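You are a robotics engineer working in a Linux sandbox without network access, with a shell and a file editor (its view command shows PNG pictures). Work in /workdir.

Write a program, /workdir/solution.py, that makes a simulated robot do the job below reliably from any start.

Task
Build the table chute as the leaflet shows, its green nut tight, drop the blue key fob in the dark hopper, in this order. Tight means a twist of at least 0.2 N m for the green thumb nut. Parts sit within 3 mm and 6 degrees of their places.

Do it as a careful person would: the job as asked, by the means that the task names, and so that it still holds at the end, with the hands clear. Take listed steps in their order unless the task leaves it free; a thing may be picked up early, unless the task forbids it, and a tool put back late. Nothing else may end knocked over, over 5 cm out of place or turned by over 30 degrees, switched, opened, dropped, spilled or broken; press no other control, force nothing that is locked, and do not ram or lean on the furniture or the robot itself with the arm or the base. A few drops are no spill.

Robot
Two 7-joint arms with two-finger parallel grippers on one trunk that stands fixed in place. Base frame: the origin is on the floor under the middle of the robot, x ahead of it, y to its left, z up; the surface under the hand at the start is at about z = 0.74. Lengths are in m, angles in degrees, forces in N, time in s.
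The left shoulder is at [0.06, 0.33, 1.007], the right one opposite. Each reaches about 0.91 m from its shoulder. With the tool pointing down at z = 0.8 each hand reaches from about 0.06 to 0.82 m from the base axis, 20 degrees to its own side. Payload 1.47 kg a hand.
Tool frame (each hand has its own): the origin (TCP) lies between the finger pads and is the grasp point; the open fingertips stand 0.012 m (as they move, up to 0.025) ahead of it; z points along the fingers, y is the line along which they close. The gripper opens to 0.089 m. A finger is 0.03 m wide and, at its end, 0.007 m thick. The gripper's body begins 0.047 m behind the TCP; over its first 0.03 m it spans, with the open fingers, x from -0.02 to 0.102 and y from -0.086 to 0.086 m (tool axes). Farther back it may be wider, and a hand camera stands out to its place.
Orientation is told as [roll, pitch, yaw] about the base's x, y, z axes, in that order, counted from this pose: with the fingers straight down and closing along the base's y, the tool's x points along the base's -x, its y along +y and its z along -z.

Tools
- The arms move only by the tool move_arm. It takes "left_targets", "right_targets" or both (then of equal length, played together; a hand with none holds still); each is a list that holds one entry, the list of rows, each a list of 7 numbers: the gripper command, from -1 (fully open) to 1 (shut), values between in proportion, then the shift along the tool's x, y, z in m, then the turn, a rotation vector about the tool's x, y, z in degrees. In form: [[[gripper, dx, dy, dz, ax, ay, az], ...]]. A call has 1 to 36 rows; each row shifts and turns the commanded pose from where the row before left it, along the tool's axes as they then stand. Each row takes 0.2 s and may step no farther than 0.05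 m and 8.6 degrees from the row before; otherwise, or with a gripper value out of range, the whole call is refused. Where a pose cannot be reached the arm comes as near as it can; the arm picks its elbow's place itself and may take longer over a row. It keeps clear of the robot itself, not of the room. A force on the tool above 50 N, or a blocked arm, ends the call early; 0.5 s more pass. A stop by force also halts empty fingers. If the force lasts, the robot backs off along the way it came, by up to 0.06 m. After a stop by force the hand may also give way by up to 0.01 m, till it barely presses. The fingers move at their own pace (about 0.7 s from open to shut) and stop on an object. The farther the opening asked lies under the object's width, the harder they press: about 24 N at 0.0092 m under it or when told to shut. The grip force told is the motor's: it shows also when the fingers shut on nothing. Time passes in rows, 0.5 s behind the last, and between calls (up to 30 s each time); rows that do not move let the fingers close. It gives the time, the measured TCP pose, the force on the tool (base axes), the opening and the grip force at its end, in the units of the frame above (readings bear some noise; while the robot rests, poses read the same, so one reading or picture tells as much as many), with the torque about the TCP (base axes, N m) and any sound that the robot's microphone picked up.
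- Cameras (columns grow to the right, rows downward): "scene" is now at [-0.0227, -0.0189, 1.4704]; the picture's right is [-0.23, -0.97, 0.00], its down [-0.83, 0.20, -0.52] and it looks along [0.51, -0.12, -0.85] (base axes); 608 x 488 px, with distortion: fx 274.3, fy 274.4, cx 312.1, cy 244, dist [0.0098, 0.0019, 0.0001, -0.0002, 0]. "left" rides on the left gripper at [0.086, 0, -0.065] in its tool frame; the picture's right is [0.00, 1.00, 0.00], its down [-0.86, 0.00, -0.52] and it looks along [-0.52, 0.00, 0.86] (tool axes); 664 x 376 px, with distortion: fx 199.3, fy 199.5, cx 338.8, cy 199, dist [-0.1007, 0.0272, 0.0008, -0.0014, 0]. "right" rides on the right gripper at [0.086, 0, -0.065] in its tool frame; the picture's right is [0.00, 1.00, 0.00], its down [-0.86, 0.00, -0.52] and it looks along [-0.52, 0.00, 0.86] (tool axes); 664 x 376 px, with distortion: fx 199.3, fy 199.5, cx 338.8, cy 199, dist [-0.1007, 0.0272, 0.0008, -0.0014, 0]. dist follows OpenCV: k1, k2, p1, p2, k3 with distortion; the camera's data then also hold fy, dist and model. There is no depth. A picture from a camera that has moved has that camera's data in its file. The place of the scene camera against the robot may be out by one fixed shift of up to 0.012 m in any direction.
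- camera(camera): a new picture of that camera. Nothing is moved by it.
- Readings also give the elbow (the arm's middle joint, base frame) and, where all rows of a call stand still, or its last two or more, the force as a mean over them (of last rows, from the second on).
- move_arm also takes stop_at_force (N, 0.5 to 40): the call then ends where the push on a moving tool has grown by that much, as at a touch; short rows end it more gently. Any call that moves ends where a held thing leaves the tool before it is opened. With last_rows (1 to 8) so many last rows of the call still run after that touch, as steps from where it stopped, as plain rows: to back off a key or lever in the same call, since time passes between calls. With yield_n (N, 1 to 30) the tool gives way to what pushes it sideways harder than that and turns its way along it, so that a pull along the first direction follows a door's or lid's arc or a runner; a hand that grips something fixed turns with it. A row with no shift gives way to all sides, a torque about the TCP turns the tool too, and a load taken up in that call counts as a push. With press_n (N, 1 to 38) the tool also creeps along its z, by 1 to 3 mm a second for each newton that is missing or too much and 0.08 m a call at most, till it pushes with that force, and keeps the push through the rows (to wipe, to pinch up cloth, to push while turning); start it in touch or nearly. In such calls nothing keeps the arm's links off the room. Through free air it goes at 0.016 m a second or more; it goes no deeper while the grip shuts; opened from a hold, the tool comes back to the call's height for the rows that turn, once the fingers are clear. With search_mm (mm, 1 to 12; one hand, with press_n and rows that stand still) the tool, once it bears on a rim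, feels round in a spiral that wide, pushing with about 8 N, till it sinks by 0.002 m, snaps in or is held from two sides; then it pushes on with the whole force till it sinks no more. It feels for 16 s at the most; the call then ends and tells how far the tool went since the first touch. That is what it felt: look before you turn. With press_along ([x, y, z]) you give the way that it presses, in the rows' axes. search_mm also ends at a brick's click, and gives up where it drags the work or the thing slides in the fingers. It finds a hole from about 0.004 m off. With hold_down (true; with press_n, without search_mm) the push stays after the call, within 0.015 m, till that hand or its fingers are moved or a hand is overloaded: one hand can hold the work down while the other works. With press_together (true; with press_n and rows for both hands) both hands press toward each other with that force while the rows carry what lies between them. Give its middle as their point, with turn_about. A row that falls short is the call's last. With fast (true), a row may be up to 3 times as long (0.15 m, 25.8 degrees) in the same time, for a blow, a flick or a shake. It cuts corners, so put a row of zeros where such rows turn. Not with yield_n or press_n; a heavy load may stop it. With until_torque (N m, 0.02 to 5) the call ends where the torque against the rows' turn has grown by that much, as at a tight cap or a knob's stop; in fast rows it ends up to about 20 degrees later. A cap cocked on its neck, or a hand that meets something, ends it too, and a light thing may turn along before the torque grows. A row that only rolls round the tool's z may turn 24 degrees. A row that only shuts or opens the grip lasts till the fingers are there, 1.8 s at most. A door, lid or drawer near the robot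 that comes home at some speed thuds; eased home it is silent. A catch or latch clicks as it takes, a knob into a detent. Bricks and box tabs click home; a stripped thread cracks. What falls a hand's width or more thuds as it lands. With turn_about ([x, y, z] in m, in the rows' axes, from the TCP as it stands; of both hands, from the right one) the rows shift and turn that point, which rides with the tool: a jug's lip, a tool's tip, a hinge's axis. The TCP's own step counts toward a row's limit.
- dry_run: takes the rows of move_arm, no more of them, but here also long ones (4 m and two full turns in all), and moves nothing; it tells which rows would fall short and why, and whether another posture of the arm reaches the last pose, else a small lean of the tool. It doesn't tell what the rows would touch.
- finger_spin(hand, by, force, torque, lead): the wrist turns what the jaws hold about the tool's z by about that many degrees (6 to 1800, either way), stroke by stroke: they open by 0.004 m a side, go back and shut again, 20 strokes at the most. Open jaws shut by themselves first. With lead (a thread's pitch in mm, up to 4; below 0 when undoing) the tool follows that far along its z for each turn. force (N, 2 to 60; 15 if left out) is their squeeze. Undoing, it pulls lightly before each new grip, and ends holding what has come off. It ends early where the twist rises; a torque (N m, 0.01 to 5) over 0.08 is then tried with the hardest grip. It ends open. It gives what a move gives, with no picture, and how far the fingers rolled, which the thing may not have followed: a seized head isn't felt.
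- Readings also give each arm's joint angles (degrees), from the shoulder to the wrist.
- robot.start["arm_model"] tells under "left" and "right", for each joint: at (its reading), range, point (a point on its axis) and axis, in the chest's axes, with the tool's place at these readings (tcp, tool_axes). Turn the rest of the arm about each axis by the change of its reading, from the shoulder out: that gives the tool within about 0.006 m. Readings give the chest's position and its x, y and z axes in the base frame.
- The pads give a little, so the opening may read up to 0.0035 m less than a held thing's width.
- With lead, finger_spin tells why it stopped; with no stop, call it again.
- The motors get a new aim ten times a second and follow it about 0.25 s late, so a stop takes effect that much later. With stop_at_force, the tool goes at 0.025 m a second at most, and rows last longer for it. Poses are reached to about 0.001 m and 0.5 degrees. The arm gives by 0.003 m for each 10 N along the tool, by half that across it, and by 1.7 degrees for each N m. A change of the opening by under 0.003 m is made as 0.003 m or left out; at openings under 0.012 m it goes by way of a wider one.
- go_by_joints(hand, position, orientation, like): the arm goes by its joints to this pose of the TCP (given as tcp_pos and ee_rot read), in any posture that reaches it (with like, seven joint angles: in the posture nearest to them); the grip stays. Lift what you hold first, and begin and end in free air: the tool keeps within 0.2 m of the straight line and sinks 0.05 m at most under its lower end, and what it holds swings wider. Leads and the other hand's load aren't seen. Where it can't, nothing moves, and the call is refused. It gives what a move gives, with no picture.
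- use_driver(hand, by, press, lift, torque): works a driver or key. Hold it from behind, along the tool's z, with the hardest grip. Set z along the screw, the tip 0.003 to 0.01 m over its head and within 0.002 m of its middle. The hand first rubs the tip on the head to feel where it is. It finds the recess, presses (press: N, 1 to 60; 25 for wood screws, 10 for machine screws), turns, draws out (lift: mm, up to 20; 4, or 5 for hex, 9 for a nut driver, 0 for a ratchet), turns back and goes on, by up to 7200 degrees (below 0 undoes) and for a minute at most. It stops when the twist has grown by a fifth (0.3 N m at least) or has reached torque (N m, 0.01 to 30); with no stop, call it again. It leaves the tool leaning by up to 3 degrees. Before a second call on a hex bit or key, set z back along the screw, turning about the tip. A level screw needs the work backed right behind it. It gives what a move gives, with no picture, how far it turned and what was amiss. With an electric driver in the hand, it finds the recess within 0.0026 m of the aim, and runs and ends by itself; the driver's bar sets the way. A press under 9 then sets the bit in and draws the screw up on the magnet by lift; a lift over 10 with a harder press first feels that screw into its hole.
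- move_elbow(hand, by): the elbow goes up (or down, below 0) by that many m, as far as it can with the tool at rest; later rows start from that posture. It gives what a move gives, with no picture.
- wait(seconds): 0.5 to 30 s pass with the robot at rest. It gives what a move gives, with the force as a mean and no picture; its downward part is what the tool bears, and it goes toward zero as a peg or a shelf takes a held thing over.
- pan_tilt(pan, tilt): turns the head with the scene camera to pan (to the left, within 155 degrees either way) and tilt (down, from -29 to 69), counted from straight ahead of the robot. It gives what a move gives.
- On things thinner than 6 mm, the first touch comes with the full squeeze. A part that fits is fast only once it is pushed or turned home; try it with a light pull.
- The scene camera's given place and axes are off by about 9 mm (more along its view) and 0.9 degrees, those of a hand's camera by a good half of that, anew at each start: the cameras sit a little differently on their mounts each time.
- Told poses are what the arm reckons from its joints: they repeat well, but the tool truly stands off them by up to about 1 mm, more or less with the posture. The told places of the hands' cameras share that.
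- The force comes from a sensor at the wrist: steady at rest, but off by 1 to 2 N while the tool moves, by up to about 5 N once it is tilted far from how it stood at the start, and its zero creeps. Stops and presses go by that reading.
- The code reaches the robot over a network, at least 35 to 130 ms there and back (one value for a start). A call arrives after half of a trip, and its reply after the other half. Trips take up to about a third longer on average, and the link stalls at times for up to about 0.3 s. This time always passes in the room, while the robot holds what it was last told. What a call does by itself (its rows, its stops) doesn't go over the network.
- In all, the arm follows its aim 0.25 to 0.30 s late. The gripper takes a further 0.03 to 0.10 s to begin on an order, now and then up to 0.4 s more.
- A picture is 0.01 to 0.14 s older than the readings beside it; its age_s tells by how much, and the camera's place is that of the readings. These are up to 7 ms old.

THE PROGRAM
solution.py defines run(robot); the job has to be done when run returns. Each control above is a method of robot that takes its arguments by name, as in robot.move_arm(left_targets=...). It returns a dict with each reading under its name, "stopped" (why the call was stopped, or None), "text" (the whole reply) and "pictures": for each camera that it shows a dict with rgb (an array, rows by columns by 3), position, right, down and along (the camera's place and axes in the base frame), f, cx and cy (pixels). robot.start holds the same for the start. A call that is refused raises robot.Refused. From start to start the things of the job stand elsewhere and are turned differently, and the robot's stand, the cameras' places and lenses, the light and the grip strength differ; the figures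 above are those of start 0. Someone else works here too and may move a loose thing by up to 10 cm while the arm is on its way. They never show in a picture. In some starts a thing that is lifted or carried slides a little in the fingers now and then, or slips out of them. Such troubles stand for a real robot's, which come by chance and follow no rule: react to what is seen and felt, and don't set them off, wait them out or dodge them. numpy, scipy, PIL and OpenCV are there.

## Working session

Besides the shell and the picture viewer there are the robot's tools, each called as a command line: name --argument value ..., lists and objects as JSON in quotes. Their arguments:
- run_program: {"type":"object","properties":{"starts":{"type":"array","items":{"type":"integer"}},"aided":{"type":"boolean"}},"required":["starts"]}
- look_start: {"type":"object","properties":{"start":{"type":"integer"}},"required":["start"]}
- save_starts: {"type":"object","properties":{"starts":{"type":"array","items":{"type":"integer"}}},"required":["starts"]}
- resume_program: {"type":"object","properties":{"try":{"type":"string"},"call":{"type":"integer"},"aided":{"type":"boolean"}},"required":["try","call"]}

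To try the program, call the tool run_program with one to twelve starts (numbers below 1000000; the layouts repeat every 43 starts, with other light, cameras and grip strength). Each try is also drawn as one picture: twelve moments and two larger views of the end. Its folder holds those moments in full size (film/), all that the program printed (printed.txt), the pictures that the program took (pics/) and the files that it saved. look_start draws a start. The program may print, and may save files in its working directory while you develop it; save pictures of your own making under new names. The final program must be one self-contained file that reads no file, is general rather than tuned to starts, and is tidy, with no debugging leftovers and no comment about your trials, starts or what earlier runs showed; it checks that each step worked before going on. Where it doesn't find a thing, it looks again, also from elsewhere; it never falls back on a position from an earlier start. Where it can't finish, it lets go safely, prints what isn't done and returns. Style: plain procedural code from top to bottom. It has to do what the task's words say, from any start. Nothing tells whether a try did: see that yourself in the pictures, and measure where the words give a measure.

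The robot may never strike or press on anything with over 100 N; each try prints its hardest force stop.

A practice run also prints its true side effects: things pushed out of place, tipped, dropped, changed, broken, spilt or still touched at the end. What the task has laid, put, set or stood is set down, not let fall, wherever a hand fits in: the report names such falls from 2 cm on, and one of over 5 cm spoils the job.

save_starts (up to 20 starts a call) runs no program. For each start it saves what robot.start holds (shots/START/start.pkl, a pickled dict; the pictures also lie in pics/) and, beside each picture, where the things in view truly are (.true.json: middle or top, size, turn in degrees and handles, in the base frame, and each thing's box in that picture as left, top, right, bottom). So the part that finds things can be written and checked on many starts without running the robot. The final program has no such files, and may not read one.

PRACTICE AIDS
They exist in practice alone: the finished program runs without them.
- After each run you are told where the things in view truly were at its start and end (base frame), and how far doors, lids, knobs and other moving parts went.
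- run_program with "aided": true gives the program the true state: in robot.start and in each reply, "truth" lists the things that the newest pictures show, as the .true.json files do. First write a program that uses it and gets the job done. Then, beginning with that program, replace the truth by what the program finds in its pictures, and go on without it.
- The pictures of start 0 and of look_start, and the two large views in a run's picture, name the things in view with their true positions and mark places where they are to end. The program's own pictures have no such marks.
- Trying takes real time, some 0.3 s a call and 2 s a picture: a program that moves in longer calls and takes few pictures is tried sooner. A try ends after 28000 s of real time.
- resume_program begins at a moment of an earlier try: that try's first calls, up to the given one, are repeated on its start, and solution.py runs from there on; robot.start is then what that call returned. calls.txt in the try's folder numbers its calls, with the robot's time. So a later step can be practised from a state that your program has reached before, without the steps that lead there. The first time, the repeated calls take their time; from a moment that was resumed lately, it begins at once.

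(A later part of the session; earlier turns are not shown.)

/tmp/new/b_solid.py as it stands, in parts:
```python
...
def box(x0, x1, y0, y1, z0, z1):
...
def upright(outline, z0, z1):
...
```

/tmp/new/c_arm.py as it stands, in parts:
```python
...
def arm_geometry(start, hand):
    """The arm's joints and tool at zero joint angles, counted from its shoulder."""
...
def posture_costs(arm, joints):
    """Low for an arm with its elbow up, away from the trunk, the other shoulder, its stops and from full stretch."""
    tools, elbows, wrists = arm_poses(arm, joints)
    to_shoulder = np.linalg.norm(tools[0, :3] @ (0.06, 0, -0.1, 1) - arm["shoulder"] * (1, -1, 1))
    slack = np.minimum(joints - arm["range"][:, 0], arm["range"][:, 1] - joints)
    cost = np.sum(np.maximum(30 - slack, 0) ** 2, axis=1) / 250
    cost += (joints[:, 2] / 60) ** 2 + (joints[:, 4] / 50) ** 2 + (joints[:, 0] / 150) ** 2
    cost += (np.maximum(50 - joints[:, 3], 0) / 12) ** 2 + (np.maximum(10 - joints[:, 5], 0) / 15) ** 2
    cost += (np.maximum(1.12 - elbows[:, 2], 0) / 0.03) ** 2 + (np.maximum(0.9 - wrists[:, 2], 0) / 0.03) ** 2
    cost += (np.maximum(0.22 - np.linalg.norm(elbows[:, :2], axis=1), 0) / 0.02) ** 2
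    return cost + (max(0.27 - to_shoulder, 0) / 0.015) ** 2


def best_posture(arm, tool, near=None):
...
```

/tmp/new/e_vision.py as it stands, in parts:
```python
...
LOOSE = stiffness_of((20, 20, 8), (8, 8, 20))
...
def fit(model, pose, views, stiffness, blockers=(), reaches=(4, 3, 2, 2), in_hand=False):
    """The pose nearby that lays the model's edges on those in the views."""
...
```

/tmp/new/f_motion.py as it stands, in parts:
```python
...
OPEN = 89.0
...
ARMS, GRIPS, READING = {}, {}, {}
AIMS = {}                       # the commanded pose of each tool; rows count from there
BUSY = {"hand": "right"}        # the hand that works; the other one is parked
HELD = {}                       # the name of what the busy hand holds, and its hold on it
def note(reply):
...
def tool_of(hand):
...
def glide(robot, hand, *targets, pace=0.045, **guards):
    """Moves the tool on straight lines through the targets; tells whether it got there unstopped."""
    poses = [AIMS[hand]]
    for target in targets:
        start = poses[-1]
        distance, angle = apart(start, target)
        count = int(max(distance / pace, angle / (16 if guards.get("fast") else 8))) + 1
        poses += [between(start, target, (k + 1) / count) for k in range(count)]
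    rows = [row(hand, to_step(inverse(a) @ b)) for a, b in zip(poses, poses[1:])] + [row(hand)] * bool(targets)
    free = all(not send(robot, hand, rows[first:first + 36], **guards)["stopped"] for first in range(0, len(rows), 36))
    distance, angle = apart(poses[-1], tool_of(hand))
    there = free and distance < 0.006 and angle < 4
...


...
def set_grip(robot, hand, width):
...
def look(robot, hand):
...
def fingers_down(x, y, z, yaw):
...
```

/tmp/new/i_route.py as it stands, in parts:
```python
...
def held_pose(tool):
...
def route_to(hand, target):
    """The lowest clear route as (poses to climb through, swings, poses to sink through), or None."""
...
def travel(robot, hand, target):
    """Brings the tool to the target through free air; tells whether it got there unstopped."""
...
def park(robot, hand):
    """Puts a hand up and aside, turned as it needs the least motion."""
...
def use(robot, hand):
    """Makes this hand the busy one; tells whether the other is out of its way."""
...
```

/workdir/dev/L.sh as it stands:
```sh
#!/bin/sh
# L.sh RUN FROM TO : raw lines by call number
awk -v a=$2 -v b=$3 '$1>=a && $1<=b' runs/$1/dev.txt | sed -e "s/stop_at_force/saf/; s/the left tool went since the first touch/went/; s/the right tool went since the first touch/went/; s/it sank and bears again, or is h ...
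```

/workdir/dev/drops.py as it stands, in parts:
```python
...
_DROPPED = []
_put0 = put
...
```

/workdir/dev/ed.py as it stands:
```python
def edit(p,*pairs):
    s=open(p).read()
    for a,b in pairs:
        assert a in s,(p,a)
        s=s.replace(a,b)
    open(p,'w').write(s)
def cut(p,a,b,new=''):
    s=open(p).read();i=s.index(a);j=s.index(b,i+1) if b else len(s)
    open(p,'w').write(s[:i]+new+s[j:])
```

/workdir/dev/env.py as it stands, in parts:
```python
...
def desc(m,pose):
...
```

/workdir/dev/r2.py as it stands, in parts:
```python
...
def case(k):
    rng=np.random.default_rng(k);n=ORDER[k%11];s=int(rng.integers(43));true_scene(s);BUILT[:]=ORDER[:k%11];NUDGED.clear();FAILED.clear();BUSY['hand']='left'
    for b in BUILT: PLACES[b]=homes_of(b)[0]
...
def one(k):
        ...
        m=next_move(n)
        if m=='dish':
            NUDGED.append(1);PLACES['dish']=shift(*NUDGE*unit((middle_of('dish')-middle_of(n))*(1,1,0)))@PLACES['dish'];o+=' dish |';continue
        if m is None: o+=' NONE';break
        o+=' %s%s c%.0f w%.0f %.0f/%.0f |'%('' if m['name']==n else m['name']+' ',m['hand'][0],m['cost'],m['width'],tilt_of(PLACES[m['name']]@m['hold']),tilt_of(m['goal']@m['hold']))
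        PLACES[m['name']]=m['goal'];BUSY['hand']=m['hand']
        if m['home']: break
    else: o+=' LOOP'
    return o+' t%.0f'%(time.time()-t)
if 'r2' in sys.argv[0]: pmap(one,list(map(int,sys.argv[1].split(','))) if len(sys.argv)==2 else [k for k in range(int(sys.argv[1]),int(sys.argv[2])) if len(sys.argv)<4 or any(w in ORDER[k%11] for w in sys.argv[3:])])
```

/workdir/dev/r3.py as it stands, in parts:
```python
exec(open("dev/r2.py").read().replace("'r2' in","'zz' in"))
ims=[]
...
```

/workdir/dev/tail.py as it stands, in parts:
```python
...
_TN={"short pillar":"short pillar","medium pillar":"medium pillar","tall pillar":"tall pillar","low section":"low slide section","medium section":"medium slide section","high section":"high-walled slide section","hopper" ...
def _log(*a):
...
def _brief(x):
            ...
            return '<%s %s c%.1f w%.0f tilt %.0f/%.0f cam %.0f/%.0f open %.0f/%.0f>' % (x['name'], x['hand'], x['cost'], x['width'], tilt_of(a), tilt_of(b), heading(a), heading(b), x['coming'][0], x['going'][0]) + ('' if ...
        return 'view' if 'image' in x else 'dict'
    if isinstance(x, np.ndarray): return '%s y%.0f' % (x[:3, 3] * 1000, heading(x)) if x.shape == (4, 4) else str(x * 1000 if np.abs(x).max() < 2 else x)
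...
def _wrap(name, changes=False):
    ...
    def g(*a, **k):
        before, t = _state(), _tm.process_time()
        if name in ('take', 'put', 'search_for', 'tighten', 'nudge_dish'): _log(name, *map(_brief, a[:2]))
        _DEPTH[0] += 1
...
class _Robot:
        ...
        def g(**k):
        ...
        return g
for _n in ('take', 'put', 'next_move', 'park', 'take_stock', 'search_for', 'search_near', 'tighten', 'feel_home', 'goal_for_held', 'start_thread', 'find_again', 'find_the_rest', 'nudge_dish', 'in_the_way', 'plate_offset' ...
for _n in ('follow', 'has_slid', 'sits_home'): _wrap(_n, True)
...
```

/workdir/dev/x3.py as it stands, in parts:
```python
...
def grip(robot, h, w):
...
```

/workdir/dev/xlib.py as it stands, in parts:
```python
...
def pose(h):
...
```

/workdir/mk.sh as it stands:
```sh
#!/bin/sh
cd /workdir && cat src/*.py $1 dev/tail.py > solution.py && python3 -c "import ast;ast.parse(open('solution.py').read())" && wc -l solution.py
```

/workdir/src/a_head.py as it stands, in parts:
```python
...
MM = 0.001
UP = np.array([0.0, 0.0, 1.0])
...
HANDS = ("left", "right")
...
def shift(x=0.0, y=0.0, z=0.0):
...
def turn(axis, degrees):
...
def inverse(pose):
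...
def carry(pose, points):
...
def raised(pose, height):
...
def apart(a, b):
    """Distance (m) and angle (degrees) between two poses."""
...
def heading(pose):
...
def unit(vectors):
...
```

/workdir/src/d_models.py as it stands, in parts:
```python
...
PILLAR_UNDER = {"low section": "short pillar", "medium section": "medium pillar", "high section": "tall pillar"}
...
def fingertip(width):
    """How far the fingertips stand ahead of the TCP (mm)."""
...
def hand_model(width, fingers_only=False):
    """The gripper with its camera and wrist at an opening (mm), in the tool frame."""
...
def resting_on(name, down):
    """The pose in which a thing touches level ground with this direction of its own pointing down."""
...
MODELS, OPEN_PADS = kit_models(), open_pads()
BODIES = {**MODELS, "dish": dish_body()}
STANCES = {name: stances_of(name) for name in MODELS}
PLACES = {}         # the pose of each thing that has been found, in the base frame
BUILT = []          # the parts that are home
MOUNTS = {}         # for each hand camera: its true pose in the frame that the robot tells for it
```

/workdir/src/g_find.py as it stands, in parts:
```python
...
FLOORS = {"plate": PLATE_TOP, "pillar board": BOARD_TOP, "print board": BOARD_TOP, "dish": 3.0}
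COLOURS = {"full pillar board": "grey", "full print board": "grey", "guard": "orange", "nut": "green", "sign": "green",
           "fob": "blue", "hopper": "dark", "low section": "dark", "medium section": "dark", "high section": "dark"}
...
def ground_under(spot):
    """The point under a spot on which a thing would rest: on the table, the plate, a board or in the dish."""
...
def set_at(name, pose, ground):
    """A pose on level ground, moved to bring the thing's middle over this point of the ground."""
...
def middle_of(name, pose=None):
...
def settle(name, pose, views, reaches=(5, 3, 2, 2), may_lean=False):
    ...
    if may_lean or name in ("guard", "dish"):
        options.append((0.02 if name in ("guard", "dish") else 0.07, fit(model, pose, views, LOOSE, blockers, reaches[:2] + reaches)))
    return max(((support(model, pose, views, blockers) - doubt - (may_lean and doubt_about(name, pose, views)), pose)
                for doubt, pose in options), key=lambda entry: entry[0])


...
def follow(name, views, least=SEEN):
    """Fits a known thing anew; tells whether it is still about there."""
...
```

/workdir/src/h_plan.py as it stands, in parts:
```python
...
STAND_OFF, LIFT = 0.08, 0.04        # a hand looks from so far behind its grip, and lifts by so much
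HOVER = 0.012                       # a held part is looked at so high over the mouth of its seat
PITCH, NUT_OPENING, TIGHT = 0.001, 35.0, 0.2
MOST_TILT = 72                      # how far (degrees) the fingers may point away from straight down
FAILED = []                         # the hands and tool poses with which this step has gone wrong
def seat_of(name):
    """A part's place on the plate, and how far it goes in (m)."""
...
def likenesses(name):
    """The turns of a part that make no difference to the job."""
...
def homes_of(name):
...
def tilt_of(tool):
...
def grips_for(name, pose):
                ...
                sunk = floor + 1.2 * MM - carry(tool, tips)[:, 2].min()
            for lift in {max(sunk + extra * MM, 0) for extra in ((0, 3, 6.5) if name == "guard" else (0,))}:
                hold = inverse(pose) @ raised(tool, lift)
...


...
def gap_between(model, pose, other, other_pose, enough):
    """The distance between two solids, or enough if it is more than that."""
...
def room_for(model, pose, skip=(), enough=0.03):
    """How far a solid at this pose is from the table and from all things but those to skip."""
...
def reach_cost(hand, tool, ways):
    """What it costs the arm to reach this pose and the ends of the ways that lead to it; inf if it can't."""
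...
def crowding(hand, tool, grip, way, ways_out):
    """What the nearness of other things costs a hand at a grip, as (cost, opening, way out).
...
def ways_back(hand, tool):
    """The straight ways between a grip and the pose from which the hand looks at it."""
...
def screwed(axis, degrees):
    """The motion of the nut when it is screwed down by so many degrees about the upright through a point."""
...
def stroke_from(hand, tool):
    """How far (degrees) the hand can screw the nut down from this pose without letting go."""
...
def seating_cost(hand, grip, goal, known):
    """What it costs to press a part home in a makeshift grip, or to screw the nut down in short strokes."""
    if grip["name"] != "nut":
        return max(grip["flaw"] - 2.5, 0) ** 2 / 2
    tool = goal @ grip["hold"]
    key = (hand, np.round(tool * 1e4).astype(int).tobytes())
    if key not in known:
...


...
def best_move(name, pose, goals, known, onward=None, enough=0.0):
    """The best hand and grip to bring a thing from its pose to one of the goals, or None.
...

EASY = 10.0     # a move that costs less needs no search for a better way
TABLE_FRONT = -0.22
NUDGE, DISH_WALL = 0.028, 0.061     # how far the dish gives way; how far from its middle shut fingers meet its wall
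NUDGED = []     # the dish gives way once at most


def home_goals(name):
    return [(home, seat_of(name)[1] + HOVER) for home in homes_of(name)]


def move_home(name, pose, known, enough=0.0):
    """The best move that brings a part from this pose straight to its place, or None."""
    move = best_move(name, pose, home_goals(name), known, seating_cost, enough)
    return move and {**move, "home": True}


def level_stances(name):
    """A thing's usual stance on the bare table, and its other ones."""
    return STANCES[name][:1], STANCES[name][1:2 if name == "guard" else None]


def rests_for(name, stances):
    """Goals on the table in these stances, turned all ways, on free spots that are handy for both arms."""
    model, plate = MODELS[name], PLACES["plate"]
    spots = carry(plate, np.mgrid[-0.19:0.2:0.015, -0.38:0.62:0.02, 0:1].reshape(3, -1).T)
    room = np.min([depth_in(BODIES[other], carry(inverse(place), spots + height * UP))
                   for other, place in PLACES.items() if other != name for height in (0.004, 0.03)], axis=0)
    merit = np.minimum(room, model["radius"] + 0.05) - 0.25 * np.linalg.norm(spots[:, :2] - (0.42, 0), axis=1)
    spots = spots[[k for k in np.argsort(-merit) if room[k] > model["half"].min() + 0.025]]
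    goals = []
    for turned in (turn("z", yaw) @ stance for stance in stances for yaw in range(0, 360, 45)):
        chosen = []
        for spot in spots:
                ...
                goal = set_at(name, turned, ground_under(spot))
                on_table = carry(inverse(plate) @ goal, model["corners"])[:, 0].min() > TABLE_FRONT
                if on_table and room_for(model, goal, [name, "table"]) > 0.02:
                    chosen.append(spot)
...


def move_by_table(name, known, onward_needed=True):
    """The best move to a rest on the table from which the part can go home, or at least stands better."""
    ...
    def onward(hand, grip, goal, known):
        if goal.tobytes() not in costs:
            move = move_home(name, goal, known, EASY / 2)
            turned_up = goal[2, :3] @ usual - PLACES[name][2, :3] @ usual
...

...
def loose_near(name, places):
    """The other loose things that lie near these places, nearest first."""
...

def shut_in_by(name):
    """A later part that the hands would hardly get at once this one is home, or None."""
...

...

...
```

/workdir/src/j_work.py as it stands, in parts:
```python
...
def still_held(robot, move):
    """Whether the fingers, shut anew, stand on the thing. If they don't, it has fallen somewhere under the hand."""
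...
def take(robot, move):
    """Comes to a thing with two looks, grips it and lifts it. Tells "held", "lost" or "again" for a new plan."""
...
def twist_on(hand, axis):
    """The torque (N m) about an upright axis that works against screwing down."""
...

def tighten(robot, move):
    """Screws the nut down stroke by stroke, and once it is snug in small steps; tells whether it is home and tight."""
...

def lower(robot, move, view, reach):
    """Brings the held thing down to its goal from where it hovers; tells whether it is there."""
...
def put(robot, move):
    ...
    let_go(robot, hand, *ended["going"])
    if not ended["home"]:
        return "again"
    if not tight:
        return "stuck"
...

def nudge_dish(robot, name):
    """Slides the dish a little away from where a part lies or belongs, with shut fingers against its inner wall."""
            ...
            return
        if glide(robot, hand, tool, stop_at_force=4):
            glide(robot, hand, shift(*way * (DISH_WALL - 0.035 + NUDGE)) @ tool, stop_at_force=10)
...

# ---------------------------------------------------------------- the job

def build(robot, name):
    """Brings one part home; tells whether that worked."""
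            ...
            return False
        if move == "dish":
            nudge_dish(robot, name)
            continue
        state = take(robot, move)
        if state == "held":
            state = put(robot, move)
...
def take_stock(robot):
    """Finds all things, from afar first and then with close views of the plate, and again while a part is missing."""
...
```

```bash
cd /workdir && cp -r src /tmp/src_bak_0230 && python3 - <<'E'
import sys;sys.path.insert(0,'dev')
from ed import *
edit('src/g_find.py',
("""        options.append((0.02 if name in ("guard", "dish") else 0.07, fit(model, pose, views, LOOSE, blockers, reaches[:2] + reaches)))
""","""        options.append((LEAN_DOUBT.get(name, 0.07), fit(model, pose, views, LOOSE, blockers, reaches[:2] + reaches)))
"""),
("COLOURS = {","""LEAN_DOUBT = {"guard": 0.02, "dish": 0.02, "sign": 0.15, "fob": 0.15}     # the support that a free tilt has to gain
COLOURS = {"""))
edit('src/c_arm.py',
("""    cost += (np.maximum(0.22 - np.linalg.norm(elbows[:, :2], axis=1), 0) / 0.02) ** 2
""","""    cost += (np.maximum(0.22 - np.linalg.norm(elbows[:, :2], axis=1), 0) / 0.02) ** 2
    to_chest = np.linalg.norm(wrists - np.clip(wrists, (0.02, -0.33, 0), (0.02, 0.33, 1.0)), axis=1)
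    cost += (np.maximum(0.17 - to_chest, 0) / 0.012) ** 2
"""))
edit('src/h_plan.py',
("""((0, 3, 6.5) if name == "guard" else (0,))""","""((0, 3, 6.5) if name in ("guard", "sign", "fob") else (0,))"""),
('''    """What it costs to press a part home in a makeshift grip, or to screw the nut down in short strokes."""
    if grip["name"] != "nut":
        return max(grip["flaw"] - 2.5, 0) ** 2 / 2
    tool = goal @ grip["hold"]
''','''    """What it costs to press a part home in a makeshift or slanting grip, or to screw the nut down in short strokes."""
    tool = goal @ grip["hold"]
    if grip["name"] != "nut":
        return max(grip["flaw"] - 2.5, 0) ** 2 / 2 + (max(tilt_of(tool) - 50, 0) / 4) ** 2
'''))
cut('src/h_plan.py','EASY = 10.0','def rests_for','''EASY = 10.0                         # a move that costs less needs no search for a better way
TABLE_FRONT = -0.22                 # nothing is set down or pushed nearer to the robot, counted from the plate
NUDGE, DISH_WALL = 0.028, 0.061     # how far the dish gives way; how far from its middle shut fingers meet its wall
SHOVED = []                         # the things that have been pushed aside; the dish gives way once at most


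def home_goals(name):
    return [(home, seat_of(name)[1] + HOVER) for home in homes_of(name)]


def lies_level(name, pose):
    return max(pose[2, :3] @ stance[2, :3] for stance in STANCES[name]) > np.cos(np.radians(2))


def move_home(name, pose, known, enough=0.0):
    """The best move that brings a part from this pose straight to its place, or None. A leaning part is held less truly."""
    move = best_move(name, pose, home_goals(name), known, seating_cost, enough)
    leans = name not in ("guard", "fob") and not lies_level(name, pose)
    return move and {**move, "home": True, "cost": move["cost"] + EASY * leans}


def table_stances(name):
    """Ways to set a thing down, in groups: its usual stance, its other ones, and tilts from which it tips upright."""
    tilts = [resting_on(name, -(turn(axis, degrees) @ STANCES[name][0])[2, :3]) for axis in "xy" for degrees in (30, -30, 55, -55)]
    return STANCES[name][:1], STANCES[name][1:2 if name == "guard" else None], tilts


def on_table(name, pose):
    return carry(inverse(PLACES["plate"]) @ pose, MODELS[name]["corners"])[:, 0].min() > TABLE_FRONT


''')
edit('src/h_plan.py',
("""                on_table = carry(inverse(plate) @ goal, model["corners"])[:, 0].min() > TABLE_FRONT
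                if on_table and room_for""","""                if on_table(name, goal) and room_for"""),
("move = move_home(name, goal, known, EASY / 2)","move = lies_level(name, goal) and move_home(name, goal, known, EASY / 2)"),
("level_stances(name)","table_stances(name)"))
cut('src/h_plan.py','def shut_in_by',None,'''def taking_cost(name, pose):
    move = best_move(name, pose, [(pose, LIFT)], {}, enough=EASY)
    return move["cost"] if move else np.inf


def shut_in_by(name):
    """A later part that the hands would hardly get at once this one is home, or None."""
    place, home = PLACES[name], homes_of(name)[0]
    for other in loose_near(name, [middle_of(name, home)]):
        if other != "dish":
            PLACES[name] = home
            later = taking_cost(other, PLACES[other])
            PLACES[name] = place
            if later > EASY and later > taking_cost(other, PLACES[other]) + 3:
                return other
    return None


def in_the_way(name, cost):
    """The loose thing without which a part could go home for much less than this cost, or None."""
    for other in loose_near(name, [middle_of(name), middle_of(name, homes_of(name)[0])]):
        place = PLACES.pop(other)
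        move = move_home(name, PLACES[name], {}, EASY) or cost == np.inf and move_by_table(name, {})
        PLACES[other] = place
        if move and move["cost"] + 6 < cost:
            return other
    return None


def best_shove(name, tools, way, slack, length):
    """The best hand and tool pose for shut fingers to come up to a thing by the slack and push it on, or None."""
    options, push = [], way * (slack + length)
    for tool in tools:
        if min(room_for(hand_model(0), shift(*push * share) @ tool, [name]) for share in (0, 0.5, 1)) > 0.7 * MM:
            for hand in HANDS:
                cost = reach_cost(hand, tool, [push, STAND_OFF * UP])
                if np.isfinite(cost):
                    extra, _, way_out = crowding(hand, raised(tool, 0.005), {"name": name, "width": 0}, push, ways_back(hand, tool))
                    options.append({"name": name, "hand": hand, "tool": tool, "way": way, "slack": slack, "length": length,
                                    "way out": way_out, "cost": cost + extra})
    return min((option for option in options if np.isfinite(option["cost"])), key=lambda option: option["cost"], default=None)


def shove_dish(name):
    """The push against its inner wall that slides the dish a little away from where a part lies or belongs, or None."""
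    ends = [middle_of(name), middle_of(name, homes_of(name)[0])]
    away = unit(min(((middle_of("dish") - end) * (1, 1, 0) for end in ends), key=np.linalg.norm))
    way = max((turn("z", yaw)[:3, :3] @ away for yaw in (0, 20, -20, 40, -40)),
              key=lambda way: room_for(BODIES["dish"], shift(*way * NUDGE) @ PLACES["dish"], ["dish", "plate", "table"], 0.005))
    x, y, z = middle_of("dish") + way * 0.035 + (0, 0, fingertip(0) * MM - 0.024)
    tools = [fingers_down(x, y, z, np.degrees(np.arctan2(way[1], way[0])) + side) for side in (90, -90)]
    return best_shove("dish", tools, way, DISH_WALL - 0.035, NUDGE)


def poised_behind(name, tool, way):
    """The tool pose, moved to bring its shut fingertips just over the ground and just behind a thing, seen along a way."""
    tips = carry(tool, box(-15.5, 15.5, -7, 7, fingertip(0), fingertip(0)) * MM)
    tip, lowest = np.r_[tips[:, :2].mean(axis=0), tips[:, 2].min()], carry(PLACES[name], MODELS[name]["corners"])[:, 2].min()
    for back in np.arange(0.012, 0.12, 0.004):
        x, y, z = ground_under(middle_of(name) - back * way)
        poised = shift(*np.array([x, y, max(z, lowest) + 1.5 * MM]) - tip) @ tool
        if gap_between(MODELS[name], PLACES[name], hand_model(0), poised, 0.004) > 0.003:
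            break
    return poised


def shove_free(name):
    """The push that brings a part out to where it can be gripped or, failing that, farther from the chute; or None."""
    place, runs = PLACES[name], []
    least = min(room_for(MODELS[name], raised(place, 0.002), [name, "table"]), MM) - MM
    for way in (turn("z", yaw)[:3, 0] for yaw in range(0, 360, 30)):
        for length in np.arange(0.01, 0.061, 0.01):
            end = shift(*way * length) @ place
            if room_for(MODELS[name], raised(end, 0.002), [name, "table"]) < least or not (on_table(name, end) or way[0] > 0.4):
                break
            if round(length / 0.01) % 2 == 0:
                off_chute = abs(carry(inverse(PLACES["plate"]), middle_of(name, end))[0])
                runs.append((min(taking_cost(name, end), 30) - 40 * min(off_chute, 0.12) - 40 * length, length, way))
    for _, length, way in sorted(runs, key=lambda entry: entry[0]):
        for tilt in (0, 25, 45, 60):
            tools = [turn("z", yaw) @ turn("y", tilt) @ fingers_down(0, 0, 0, roll)
                     for yaw in range(0, 360, 30) for roll in range(0, 360 if tilt else 1, 90)]
            shove = best_shove(name, [poised_behind(name, tool, way) for tool in tools], way, 0.005, length)
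            if shove:
                return shove
    return None


def next_move(name):
    """The move that brings a part home or, where that is hard, the move or push that makes it easier; or None."""
    other = shut_in_by(name)
    aside = other and move_by_table(other, {}, False)
    if aside:
        return aside
    known = {}
    move = move_home(name, PLACES[name], known)
    if move is None or move["cost"] > EASY:
        options = [option for option in (move, move_by_table(name, known)) if option]
        move = min(options, key=lambda option: option["cost"], default=None)
        other = in_the_way(name, move["cost"] if move else np.inf)
        if other == "dish":
            aside = other not in SHOVED and shove_dish(name)
        elif other:
            aside = move_by_table(other, {}, False)
    return aside or move or shove_free(name)


''')
cut('src/j_work.py','def nudge_dish','# ---------------------------------------------------------------- the job','''def shove(robot, move):
    """Pushes a thing along the ground with shut fingers. Tells "again" if it shows where it should be now, else "lost"."""
    name, hand, tool, way = move["name"], move["hand"], move["tool"], move["way"]
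    SHOVED.append(name)
    if not use(robot, hand):
        return "again"
    set_grip(robot, hand, 0)
    if not travel(robot, hand, shift(*move["way out"]) @ tool):
        return "again"
    if glide(robot, hand, raised(tool, 0.005), raised(tool, 0), stop_at_force=4):
        glide(robot, hand, shift(*way * (move["slack"] + move["length"])) @ tool, stop_at_force=10)
        PLACES[name] = shift(*way * max((tool_of(hand) - tool)[:3, 3] @ way - move["slack"], 0)) @ PLACES[name]
    glide(robot, hand, raised(tool, 0.005), shift(*move["way out"]) @ tool, stop_at_force=8)
    if name == "dish":
        follow(name, [look(robot, hand)])
    return "again" if name == "dish" else "lost"


''')
edit('src/j_work.py',
("""        if move == "dish":
            nudge_dish(robot, name)
            continue
        state = take(robot, move)
""","""        state = shove(robot, move) if "way" in move else take(robot, move)
"""),
("""    if not ended["home"]:
        return "again"
""","""    if not ended["home"]:
        return "again" if lies_level(name, ended["goal"]) else "lost"
"""),
('''Tells "again" if it shows where it should be now, else "lost"."""''','''Tells "lost" for a part, which has to be looked at anew, or "again"."""'''),
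("raised(tool, 0), stop_at_force=4","tool, stop_at_force=4"))
edit('dev/r2.py',("NUDGED.clear()","SHOVED.clear()"),
("""        if m=='dish':
            NUDGED.append(1);PLACES['dish']=shift(*NUDGE*unit((middle_of('dish')-middle_of(n))*(1,1,0)))@PLACES['dish'];o+=' dish |';continue
""","""        if m and 'way' in m:
            SHOVED.append(m['name']);PLACES[m['name']]=shift(*m['way']*m['length'])@PLACES[m['name']];o+=' SHOVE %s %s c%.0f tilt %.0f |'%(m['name'],(m['way']*m['length']*1000).round()[:2],m['cost'],tilt_of(m['tool']));continue
"""),
("        if m['home']: break\n","""        if m['home']: break
        if not lies_level(m['name'],m['goal']): o+=' TIP %.0f |'%np.degrees(np.arccos(m['goal'][2,:3]@STANCES[m['name']][0][2,:3]));PLACES[m['name']]=set_at(m['name'],turn('z',heading(m['goal']))@STANCES[m['name']][0],ground_under(middle_of(m['name'])))
"""))
E
grep -n "dish\|NUDGED" dev/r1.py; time python3 dev/r2.py 4,7,17,21,28,32,33,38,53,61,62,64,75,76,83,84
```

```text
9:    true_scene(s);o=[str(s)];BUILT.clear();NUDGED.clear()
13:        if m=='dish':
14:            NUDGED.append(1);PLACES['dish']=shift(-NUDGE)@PLACES['dish'];o.append('  dish t%.0f'%t);continue
4 s31 medium section st3 at [ 72 157  36]: l c47 w65 0/35 | TIP 55 | l c0 w56 0/0 | t9
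7 s40 nut st1 at [ 8  9 24]: r c46 w27 25/20 | TIP 55 | l c4 w27 10/10 | t39
17 s31 hopper st1 at [  67 -231   22]: SHOVE hopper [60.  0.] c1 tilt 0 | r c45 w32 60/65 | TIP 55 | r c3 w32 30/30 | t49
21 s12 fob st1 at [ -6 186  11]: NONE t24
28 s28 hopper st3 at [46 27 41]: SHOVE hopper [ 52. -30.] c4 tilt 60 | l c16 w3 25/54 | l c1 w32 0/0 | t25
32 s37 fob st1 at [-39  94  11]: NONE t25
33 s37 short pillar st1 at [146 221  10]: SHOVE short pillar [ 0. 60.] c9 tilt 25 | l c14 w20 20/70 | l c1 w20 0/0 | t37
38 s10 high section st1 at [-51 211  42]: SHOVE high section [-10. -17.] c1 tilt 25 | l c14 w3 50/40 | l c0 w56 0/0 | t42
53 s32 sign st1 at [-51  81  10]: NONE t30
61 s18 hopper st3 at [37 -4 41]: SHOVE hopper [ -0. -60.] c1 tilt 25 | l c16 w3 25/54 | l c1 w32 0/0 | t22
62 s19 nut st1 at [-59 101  22]: SHOVE nut [ 0. 20.] c4 tilt 25 | SHOVE nut [ -0. -20.] c2 tilt 25 | SHOVE nut [ 0. 20.] c4 tilt 25 | SHOVE nut [ -0. -20.] c2 tilt 25 | SHOVE nut [ 0. 20.] c4 tilt 25 | LOOP t378
64 s21 sign st1 at [-60  92  10]: SHOVE sign [-52. -30.] c6 tilt 45 | SHOVE dish [28. -4.] c0 tilt 0 | r c11 w60 70/20 | t43
75 s28 sign st1 at [-73 -21  10]: l c43 w60 0/35 | TIP 55 | SHOVE dish [-23.  16.] c1 tilt 0 | l c5 w60 20/20 | t187
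76 s24 fob st1 at [-46  97  11]: SHOVE fob [10. 17.] c4 tilt 45 | SHOVE fob [17. 10.] c2 tilt 25 | NONE t75
83 s32 hopper st1 at [  51 -241   22]: SHOVE hopper [52. 30.] c1 tilt 0 | SHOVE hopper [ -0. -60.] c1 tilt 0 | SHOVE hopper [ 0. 60.] c1 tilt 0 | SHOVE hopper [ -0. -60.] c1 tilt 0 | SHOVE hopper [ 0. 60.] c1 tilt 0 | LOOP t68
Still running in the background as job /tmp/bash_jobs.1000/d7f012cd5f38 (pid 7172).
```

```bash
cd /workdir && cat /tmp/bash_jobs.1000/d7f012cd5f38/stdout | tail -2; kill -- -$(cat /tmp/bash_jobs.1000/d7f012cd5f38/pid); cat > /tmp/x.py <<'E'
exec(open("dev/r2.py").read().replace("'r2' in","'zz' in"))
import cProfile
for k in (84,):
    s,n,j=case(k);known={};t=time.time();print(taking_cost(n,PLACES[n]),time.time()-t)
    for st in table_stances(n):
        G=rests_for(n,st);print(len(G),time.time()-t)
        m=best_move(n,PLACES[n],G,known,None,20);print(desc(m,PLACES[n]),time.time()-t)
E
timeout 500 python3 /tmp/x.py
```

```text
83 s32 hopper st1 at [  51 -241   22]: SHOVE hopper [52. 30.] c1 tilt 0 | SHOVE hopper [ -0. -60.] c1 tilt 0 | SHOVE hopper [ 0. 60.] c1 tilt 0 | SHOVE hopper [ -0. -60.] c1 tilt 0 | SHOVE hopper [ 0. 60.] c1 tilt 0 | LOOP t68
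84 s28 nut st1 at [123  75  14]: l c43 w27 30/30 | TIP 30 | l c3 w27 0/0 | t60
2.0505052270782134 0.3306264877319336
16 0.35056257247924805
NONE 3.3810439109802246
16 3.4015231132507324
r c1.9 w27 tilt 0/0 cam 54/135 open 47/47 3.8234965801239014
128 3.907947301864624
r c3.4 w27 tilt 0/35 cam 54/-90 open 47/47 4.179767370223999bash: kill: (-7172) - No such process
```

```bash
cd /workdir && grep -h "  tighten" runs/0*/dev.txt | cut -c1-110; for r in runs/011_start10 runs/011_start6 runs/011_start8 runs/011_start15; do a=$(grep "  tighten" $r/dev.txt | awk '{print $1}'); b=$(grep "= tighten" $r/dev.txt | awk '{print $1}'); [ -n "$a" ] && dev/L.sh ${r#runs/} $a $b 100 | awk 'NR%16==6' | cut -d'[' -f2 | cut -d']' -f1 | tr '\n' '|'; echo; done
```

```text
 199  352.4    tighten  <nut right c3.7 w27 tilt 0/0 cam 30/165 open 47/47>
 196  377.4    tighten  <nut right c7.8 w27 tilt 20/20 cam 15/45 open 47/47>
 239  442.3    tighten  <nut right c4.8 w27 tilt 10/10 cam -30/45 open 47/47>
 318  628.3    tighten  <nut right c7.8 w27 tilt 20/20 cam 165/45 open 47/47>
 583 1259.8    tighten  <nut left c3.5 w27 tilt 0/0 cam -120/-0 open 47/47>
 555 1176.3    tighten  <nut left c4.9 w27 tilt 10/10 cam -30/30 open 47/47>
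 486 1007.7    tighten  <nut right c3.1 w27 tilt 0/0 cam -90/165 open 47/47>
```

```bash
cd /workdir && for r in $(grep -l "  tighten" runs/0*/dev.txt | head -4 | xargs -n1 dirname); do a=$(grep "  tighten" $r/dev.txt | awk '{print $1}'); b=$(grep "= tighten" $r/dev.txt | awk '{print $1}'); echo $r; dev/L.sh ${r#runs/} $a $b 200 | grep " mv " | awk 'NR%12==5' | cut -d'[' -f2 | cut -d']' -f1 | tr '\n' '|'; echo;  dev/L.sh ${r#runs/} $((b-5)) $b 130; done
```

```text
runs/010_start0
 521.9 -37.6 1014. | 521.7 -37.7 1012.1| 521.4 -37.7 1010.6| 521.5 -37.5 1009.4| 523.5 -37.8 1007.4|
 248 507.9 mv r 25 {until_torque: 0.3} [ 521.5 -37.4 1009.4] F [-3. 1.6 3. ] M0.06 w26.4 
 249 513.5 mv r 1 [ 521.5 -37.4 1009.3] F [0. 0.4 0.2] M-0.01 w33.6 
 250 514.9 #SLID green thumb nut [ 1.2 1.3 -2.4] gravity [ 0. -0. 1.] tilt 0 0
 250 514.9 mv r 25 [ 523.2 -40.2 1007.6] F [-0.3 0.2 0.6] M0.00 w33.6 
 251 520.4 #SLID green thumb nut [-0.3 -2.4 -0.2] gravity [ 0. -0. 1.] tilt 0 0
 251 520.4 mv r 1 [ 523.5 -37.8 1007.4] F [2.2 3.1 0.1] M-0.02 w26.4 
 252 521.4 mv r 24 {until_torque: 0.3} [ 522.6 -38.4 1007.4] F [1.5 1.4 0.4] M-0.07 w26.9 row 4: the torque grew by the amount ask
 253 523.5 .wait r {seconds: 0.5} [ 522.6 -38.4 1007.4] F [0.5 0. 0.3] M0.00 w26.9 
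 253 523.5 = tighten True 
runs/010_start1
 570.4 160.5 1011.7| 569.8 159.5 1012.7| 570. 160.1 1009.8| 570.7 160.4 1009.4| 570.3 159.9 1011.5| 570. 160. 1009.3| 569.2 159.2 1009.2| 570.6 160.7 1008. | 568.9 158.7 1007.3| 570.5 158.7 1007.4| 570.1 159.4 1007.1| 570. 159.3 1005.6| 570.3 159.7 1006.1| 571. 160.2 1006.1| 570. 159.5 1004.6| 570.7 159.9 1004.6| 571. 160.3 1003.7| 570.4 159.3 1003.6| 570.8 159.9 1003.4|
 421 789.5 #MOVED dark hopper [0.518, 0.159, 0.984] -87.0 -> [0.518, 0.166, 0.984] -94.0 0
 421 789.5 mv r 8 {until_torque: 0.3} [ 571.1 161.7 1003.1] F [ 0.1 16.8 7.8] M0.19 w27.3 
 422 791.8 mv r 1 [ 571.3 161.9 1003.2] F [ 0. -0.5 0.1] M0.04 w34.0 
 423 793.7 #MOVED dark hopper [0.518, 0.165, 0.984] -93.0 -> [0.518, 0.159, 0.984] -86.0 0
 423 793.7 #SLID green thumb nut [ 1.5 -4.2 0.1] gravity [-0.4 -0. 0.9] tilt 0 0
 423 793.7 mv r 9 [ 572.8 156.4 1002.9] F [0. 9. 7.7] M-0.08 w35.1 
 424 796.1 #SLID green thumb nut [0. 4.8 0.2] gravity [-0.4 0. 0.9] tilt 0 0
 424 796.1 mv r 1 [ 569.5 159.7 1003.1] F [-4. 10.8 8.5] M0.03 w26.5 
 425 797.4 #MOVED dark hopper [0.518, 0.159, 0.984] -87.0 -> [0.518, 0.162, 0.984] -89.0 0
 425 797.4 mv r 8 {until_torque: 0.3} [ 569. 161.5 1003.5] F [ 1.8 2.4 -0.4] M0.01 w26.5 row 7: the torque grew by the amount aske
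 426 799.8 .wait r {seconds: 0.5} [ 569. 161.6 1003.5] F [0.6 0.7 0.2] M0.02 w26.5 
 426 799.8 = tighten True 
runs/016_start0
 524.5 -33.8 1011. | 524.4 -32.2 1010.9| 523.3 -30.4 1010.3| 523. -30.4 1009.9| 523.5 -34.5 1004.6|
 292 622.2 mv r 1 [ 524.2 -34.9 1004.7] F [ 2.1 -0.7 0.1] M-0.02 nut 0.0 0.983 w26.4 
 293 623.2 mv r 2 [ 524.4 -35. 1004.7] F [ 1.4 -0.2 0.1] M0.09 nut -3.0 0.983 w26.4 
 294 624.2 mv r 2 [ 524.5 -35.1 1004.7] F [1.7 0.4 0.4] M0.16 nut -6.0 0.983 w26.4 
 295 625.1 mv r 2 [ 524.6 -35.2 1004.7] F [1.1 0.2 0.3] M0.24 nut -9.0 0.983 w26.4 
 296 626.1 mv r 2 [ 524.7 -35.4 1004.7] F [ 0.7 0.5 -0.2] M0.22 nut -11.0 0.983 w26.4 
 297 627.1 mv r 2 [ 524.6 -35.7 1004.8] F [-0.4 -0.3 0.6] M0.33 nut -14.0 0.983 w26.4 
 297 628.1 = tighten True 
runs/016_start1
 570.9 161.1 1008.9| 570.5 161.2 1008.1| 569.7 160.9 1007.2| 569.7 161. 1006.7| 569.8 160.8 1008.2| 568.8 160.5 1007.1| 568.8 160.6 1007.2| 568.1 160. 1006.8| 568.3 160.1 1006.4| 568. 160.1 1006.2| 567.5 159.7 1005.3| 566.9 159.2 1006. | 566.6 159.5 1005.5| 566.5 159.4 1005.8| 565.9 158.6 1005.6| 565.3 158.4 1005.6| 571.3 161.7 1006.1| 570.7 161.7 1006.4| 570.4 161.2 1006.2| 569.5 162. 1005.9| 568.2 162.5 1006.7| 567.9 162.3 1006.7| 567.4 162.6 1006.4| 567.1 162.6 1006.3| 571.2 161. 1006.6|
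 611 1054.2 mv r 1 [ 571.1 161.1 1006.4] F [ 0.3 -0.1 0.2] M0.04 nut -91.0 0.983 w26.5 
 612 1055.4 mv r 2 [ 571.1 161.1 1006.4] F [ 0.2 -0.5 0.4] M0.19 nut -94.0 0.983 w26.5 
 613 1056.5 mv r 2 [ 571.1 161.1 1006.4] F [ 0.4 -0.5 0.1] M0.14 nut -97.0 0.983 w26.5 
 614 1057.5 mv r 2 [ 571.1 161.2 1006.4] F [ 1. -0.5 0.1] M0.27 nut -99.0 0.983 w26.5 
 615 1058.6 mv r 2 [ 571.1 161.3 1006.4] F [ 0. -0.8 0.5] M0.27 nut -102.0 0.983 w26.5 
 616 1059.7 mv r 2 [ 571.1 161.4 1006.4] F [ 0.2 -1.3 0.6] M0.31 nut -104.0 0.983 w26.5 
 616 1060.7 = tighten True 
```

```bash
cd /workdir && python3 - <<'E'
import sys;sys.path.insert(0,'dev')
from ed import *
cut('src/j_work.py','def tighten','def lower','''def screw_poses(axis, start, first, last):
    return [screwed(axis, degrees) @ start for degrees in np.linspace(first, last, int(abs(last - first) / 7.9) + 2)[1:]]


def tighten(robot, move):
    """Screws the nut down stroke by stroke, and once it is snug in small steps; tells whether it is home and tight."""
    hand, start, stud = move["hand"], AIMS[move["hand"]], middle_of("nut", move["goal"])
    axis = stud + np.clip(middle_of("nut", held_pose(start)) - stud, -MM, MM)
    lowest = carry(start, hand_model(NUT_OPENING, True)["corners"])[:, 2].min()
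    home = raised(start, move["goal"][2, 3] + OVER_ARM - lowest)
    stroke, turned, snug = max(stroke_from(hand, home), 30), 0, False
    for _ in range(12 * 360 // stroke):
        zero, twist = twist_on(hand, axis), 0
        set_grip(robot, hand, 0)
        if snug:
            for degrees in range(3, min(stroke, 45) + 1, 3):
                glide(robot, hand, screwed(axis, degrees) @ start)
                twist = max(twist, twist_on(hand, axis) - zero)
                if twist > 1.4 * TIGHT:
                    break
            if twist > 1.1 * TIGHT:
                return turned > 4 * 360
            snug = twist > 0.7 * TIGHT
        else:
            snug = not glide(robot, hand, *screw_poses(axis, start, 0, stroke), until_torque=0.7 * TIGHT)
        degrees = apart(start, tool_of(hand))[1]
        turned += degrees
        set_grip(robot, hand, NUT_OPENING)
        start = raised(home, max(THREAD - PITCH * turned / 360, 0))
        glide(robot, hand, *screw_poses(axis, start, degrees, 0))
        if apart(start, tool_of(hand))[0] > 1.3 * MM:
            AIMS[hand] = tool_of(hand)
            glide(robot, hand, start)
    return False


''')
edit('src/f_motion.py',("""angle / (16 if guards.get("fast") else 8)))""","angle / 8))"))
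edit('src/h_plan.py',("PITCH, NUT_OPENING, TIGHT = 0.001, 35.0, 0.2\n","""PITCH, THREAD, TIGHT = 0.001, 0.0055, 0.2       # the nut's pitch, its way down the stud, and its twist when tight
NUT_OPENING, OVER_ARM = 36.0, 0.0035            # between strokes: the opening, and the fingers' height over the hopper's arm
"""),
("""    return STANCES[name][:1], STANCES[name][1:2 if name == "guard" else None], tilts
""","""    squat = name in ("nut", "hopper", *PILLAR_UNDER)
    return STANCES[name][:1], STANCES[name][1:2 if name == "guard" else None], tilts * squat
"""),
("""                if on_table(name, goal) and room_for""","""                elsewhere = name not in PLACES or np.greater(apart(goal, PLACES[name]), (0.05, 40)).any()
                if elsewhere and on_table(name, goal) and room_for"""),
("""    return aside or move or shove_free(name)
""","""    return aside or move or move_by_table(name, known, False) or SHOVED.count(name) < 4 and shove_free(name) or None
"""))
edit('dev/r1.py',("NUDGED.clear()","SHOVED.clear()"))
edit('dev/tail.py',("'nudge_dish'): _log","'shove'): _log"),("'nudge_dish', 'in_the_way'","'shove', 'in_the_way'"),
("        return 'view' if","        if 'way' in x: return '<SHOVE %s %s c%.1f tilt %.0f by %s>' % (x['name'], x['hand'], x['cost'], tilt_of(x['tool']), x['way'] * x['length'] * 1000)\n        return 'view' if"))
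edit('dev/sum.py',("= nudge","  shove |SHOVE"))
E
cat dev/r1.py
```

```text
exec(open("dev/env.py").read())
def set_arm(h,q):
    T=arm_poses(ARMS[h],q)[0][0]
    READING[h+'_tcp_pos']=T[:3,3];READING[h+'_ee_rot']=Rotation.from_matrix(T[:3,:3]@FINGERS_DOWN).as_euler('xyz',degrees=True);READING[h+'_joint angles']=q
def go(h,T):
    t=time.time();r=route_to(h,T);set_arm(h,best_posture(ARMS[h],T)[0])
    return 'NOROUTE' if r is None else '%d/%d/%d'%tuple(map(len,r))
def one(s):
    true_scene(s);o=[str(s)];BUILT.clear();SHOVED.clear()
    for n in ORDER:
      for _ in range(4):
        t=time.time();P=PLACES[n];m=next_move(n);t=time.time()-t
        if m=='dish':
            NUDGED.append(1);PLACES['dish']=shift(-NUDGE)@PLACES['dish'];o.append('  dish t%.0f'%t);continue
        if m is None: o.append('  '+n+' NONE t%.0f'%t);break
        n0=n;n=m['name'];P=PLACES[n]
        h=m['hand'];BUSY['hand']=h;READING[h+'_grip_width']=m['coming'][0]*MM
        a=go(h,shift(*m['coming'][1])@P@m['hold'])
        set_arm(h,best_posture(ARMS[h],raised(P@m['hold'],LIFT))[0]);HELD.update(name=n,hold=m['hold']);del PLACES[n];READING[h+'_grip_width']=m['width']*MM
        b=go(h,raised(m['goal'],m['rise'])@m['hold']);HELD.clear();PLACES[n]=m['goal']
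        set_arm(h,best_posture(ARMS[h],shift(*m['going'][1])@m['goal']@m['hold'])[0])
        if m["cost"]>7 or t>20 or '/1/' not in a or '/1/' not in b or not m['home']: o.append('  %s: %s | %s | %s t%.0f %s'%(n,desc(m,P),a,b,t,stroke_from(h,m['goal']@m['hold']) if n=='nut' and m['home'] else ''))
        n=n0
        if m['home']: break
      PLACES[n]=homes_of(n)[0];BUILT.append(n)
    return '\n'.join(o)
if __name__=="__main__" and "r1" in sys.argv[0]: pmap(one,[int(a) for a in sys.argv[1:]] or range(43))
```

```bash
cd /workdir && python3 - <<'E'
import sys;sys.path.insert(0,'dev')
from ed import *
edit('dev/r1.py',("""        if m=='dish':
            NUDGED.append(1);PLACES['dish']=shift(-NUDGE)@PLACES['dish'];o.append('  dish t%.0f'%t);continue
""","""        if m and 'way' in m:
            SHOVED.append(m['name']);PLACES[m['name']]=shift(*m['way']*m['length'])@PLACES[m['name']];o.append('  SHOVE %s %s c%.0f t%.0f'%(m['name'],(m['way']*m['length']*1000).round()[:2],m['cost'],t));continue
"""))
E
Z=6 python3 dev/t12.py 018_start5 nut 454 | tail -4; (python3 dev/r1.py > /tmp/r1.txt 2>&1 &)
```

```text
True 0.6781034469604492
[ 0.465 -0.358  0.754] [[-0.    -0.    -1.   ]
 [ 0.995 -0.102  0.   ]
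 [-0.102 -0.995  0.   ]]
```

View /workdir/view/a.png

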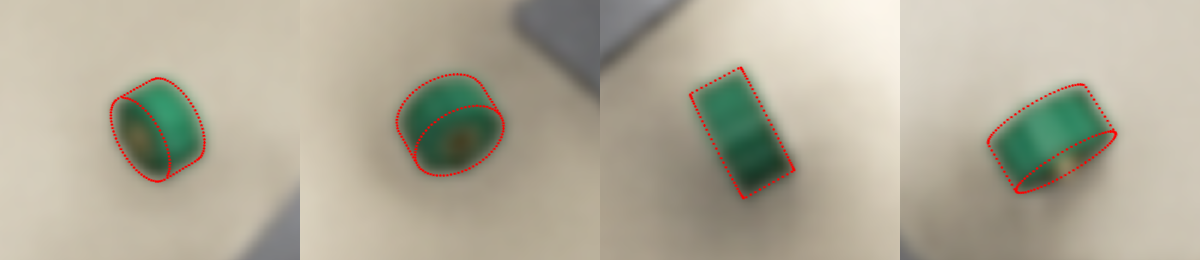

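```bash
cd /workdir && cat > dev/nut.py <<'E'
exec_marker = None
_TIMES = {"nut": 3, "sign": 2, "fob": 2}
_put1 = put
def put(robot, move):
    name, hand = move["name"], move["hand"]
    if name not in _TIMES or not move["home"]: return _put0(robot, move)
    if _TIMES[name] == 0 or name == "nut" and _TRUTH[_TN["nut"]]["tilt"] > 150: return _put0(robot, move)
    _TIMES[name] -= 1
    if name != "nut":
        if name in _DROPPED: _DROPPED.remove(name)
        return _put1(robot, move)
    goals = [raised(g, 0.03) for g, _ in rests_for("nut", [resting_on("nut", (1, 0, 0.25)), resting_on("nut", (1, 0, -0.2))])]
    opts = [(reach_cost(hand, g @ p @ HELD["hold"], []) + 2 * (g[2, 2] > 0), k, j) for k, g in enumerate(goals) for j, p in enumerate(likenesses("nut")) if tilt_of(g @ p @ HELD["hold"]) < 100]
    for c, k, j in sorted(opts)[:30]:
        T = goals[k] @ likenesses("nut")[j] @ HELD["hold"]
        T = raised(T, max(0.03 - room_for(hand_model(40), T, enough=0.05), 0))
        if route_to(hand, T) and travel(robot, hand, T): break
    _log("INJECT nut")
    set_grip(robot, hand, 60)
    still_held(robot, move)
    return "lost"

def run(robot):
    note(robot.start)
    for hand in HANDS:
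        ARMS[hand], AIMS[hand] = arm_geometry(robot.start, hand), tool_of(hand)
        GRIPS[hand], MOUNTS[hand] = OPEN, np.eye(4)
    take_stock(robot)
    for name in ("hopper", "nut", "sign", "fob"):
        if build(robot, name): BUILT.append(name)
        else: print("FAILED", name); _log("#FAILED", name)
    park(robot, BUSY["hand"])
E
./mk.sh "dev/drops.py dev/nut.py"
```

```text
2215 solution.py
```

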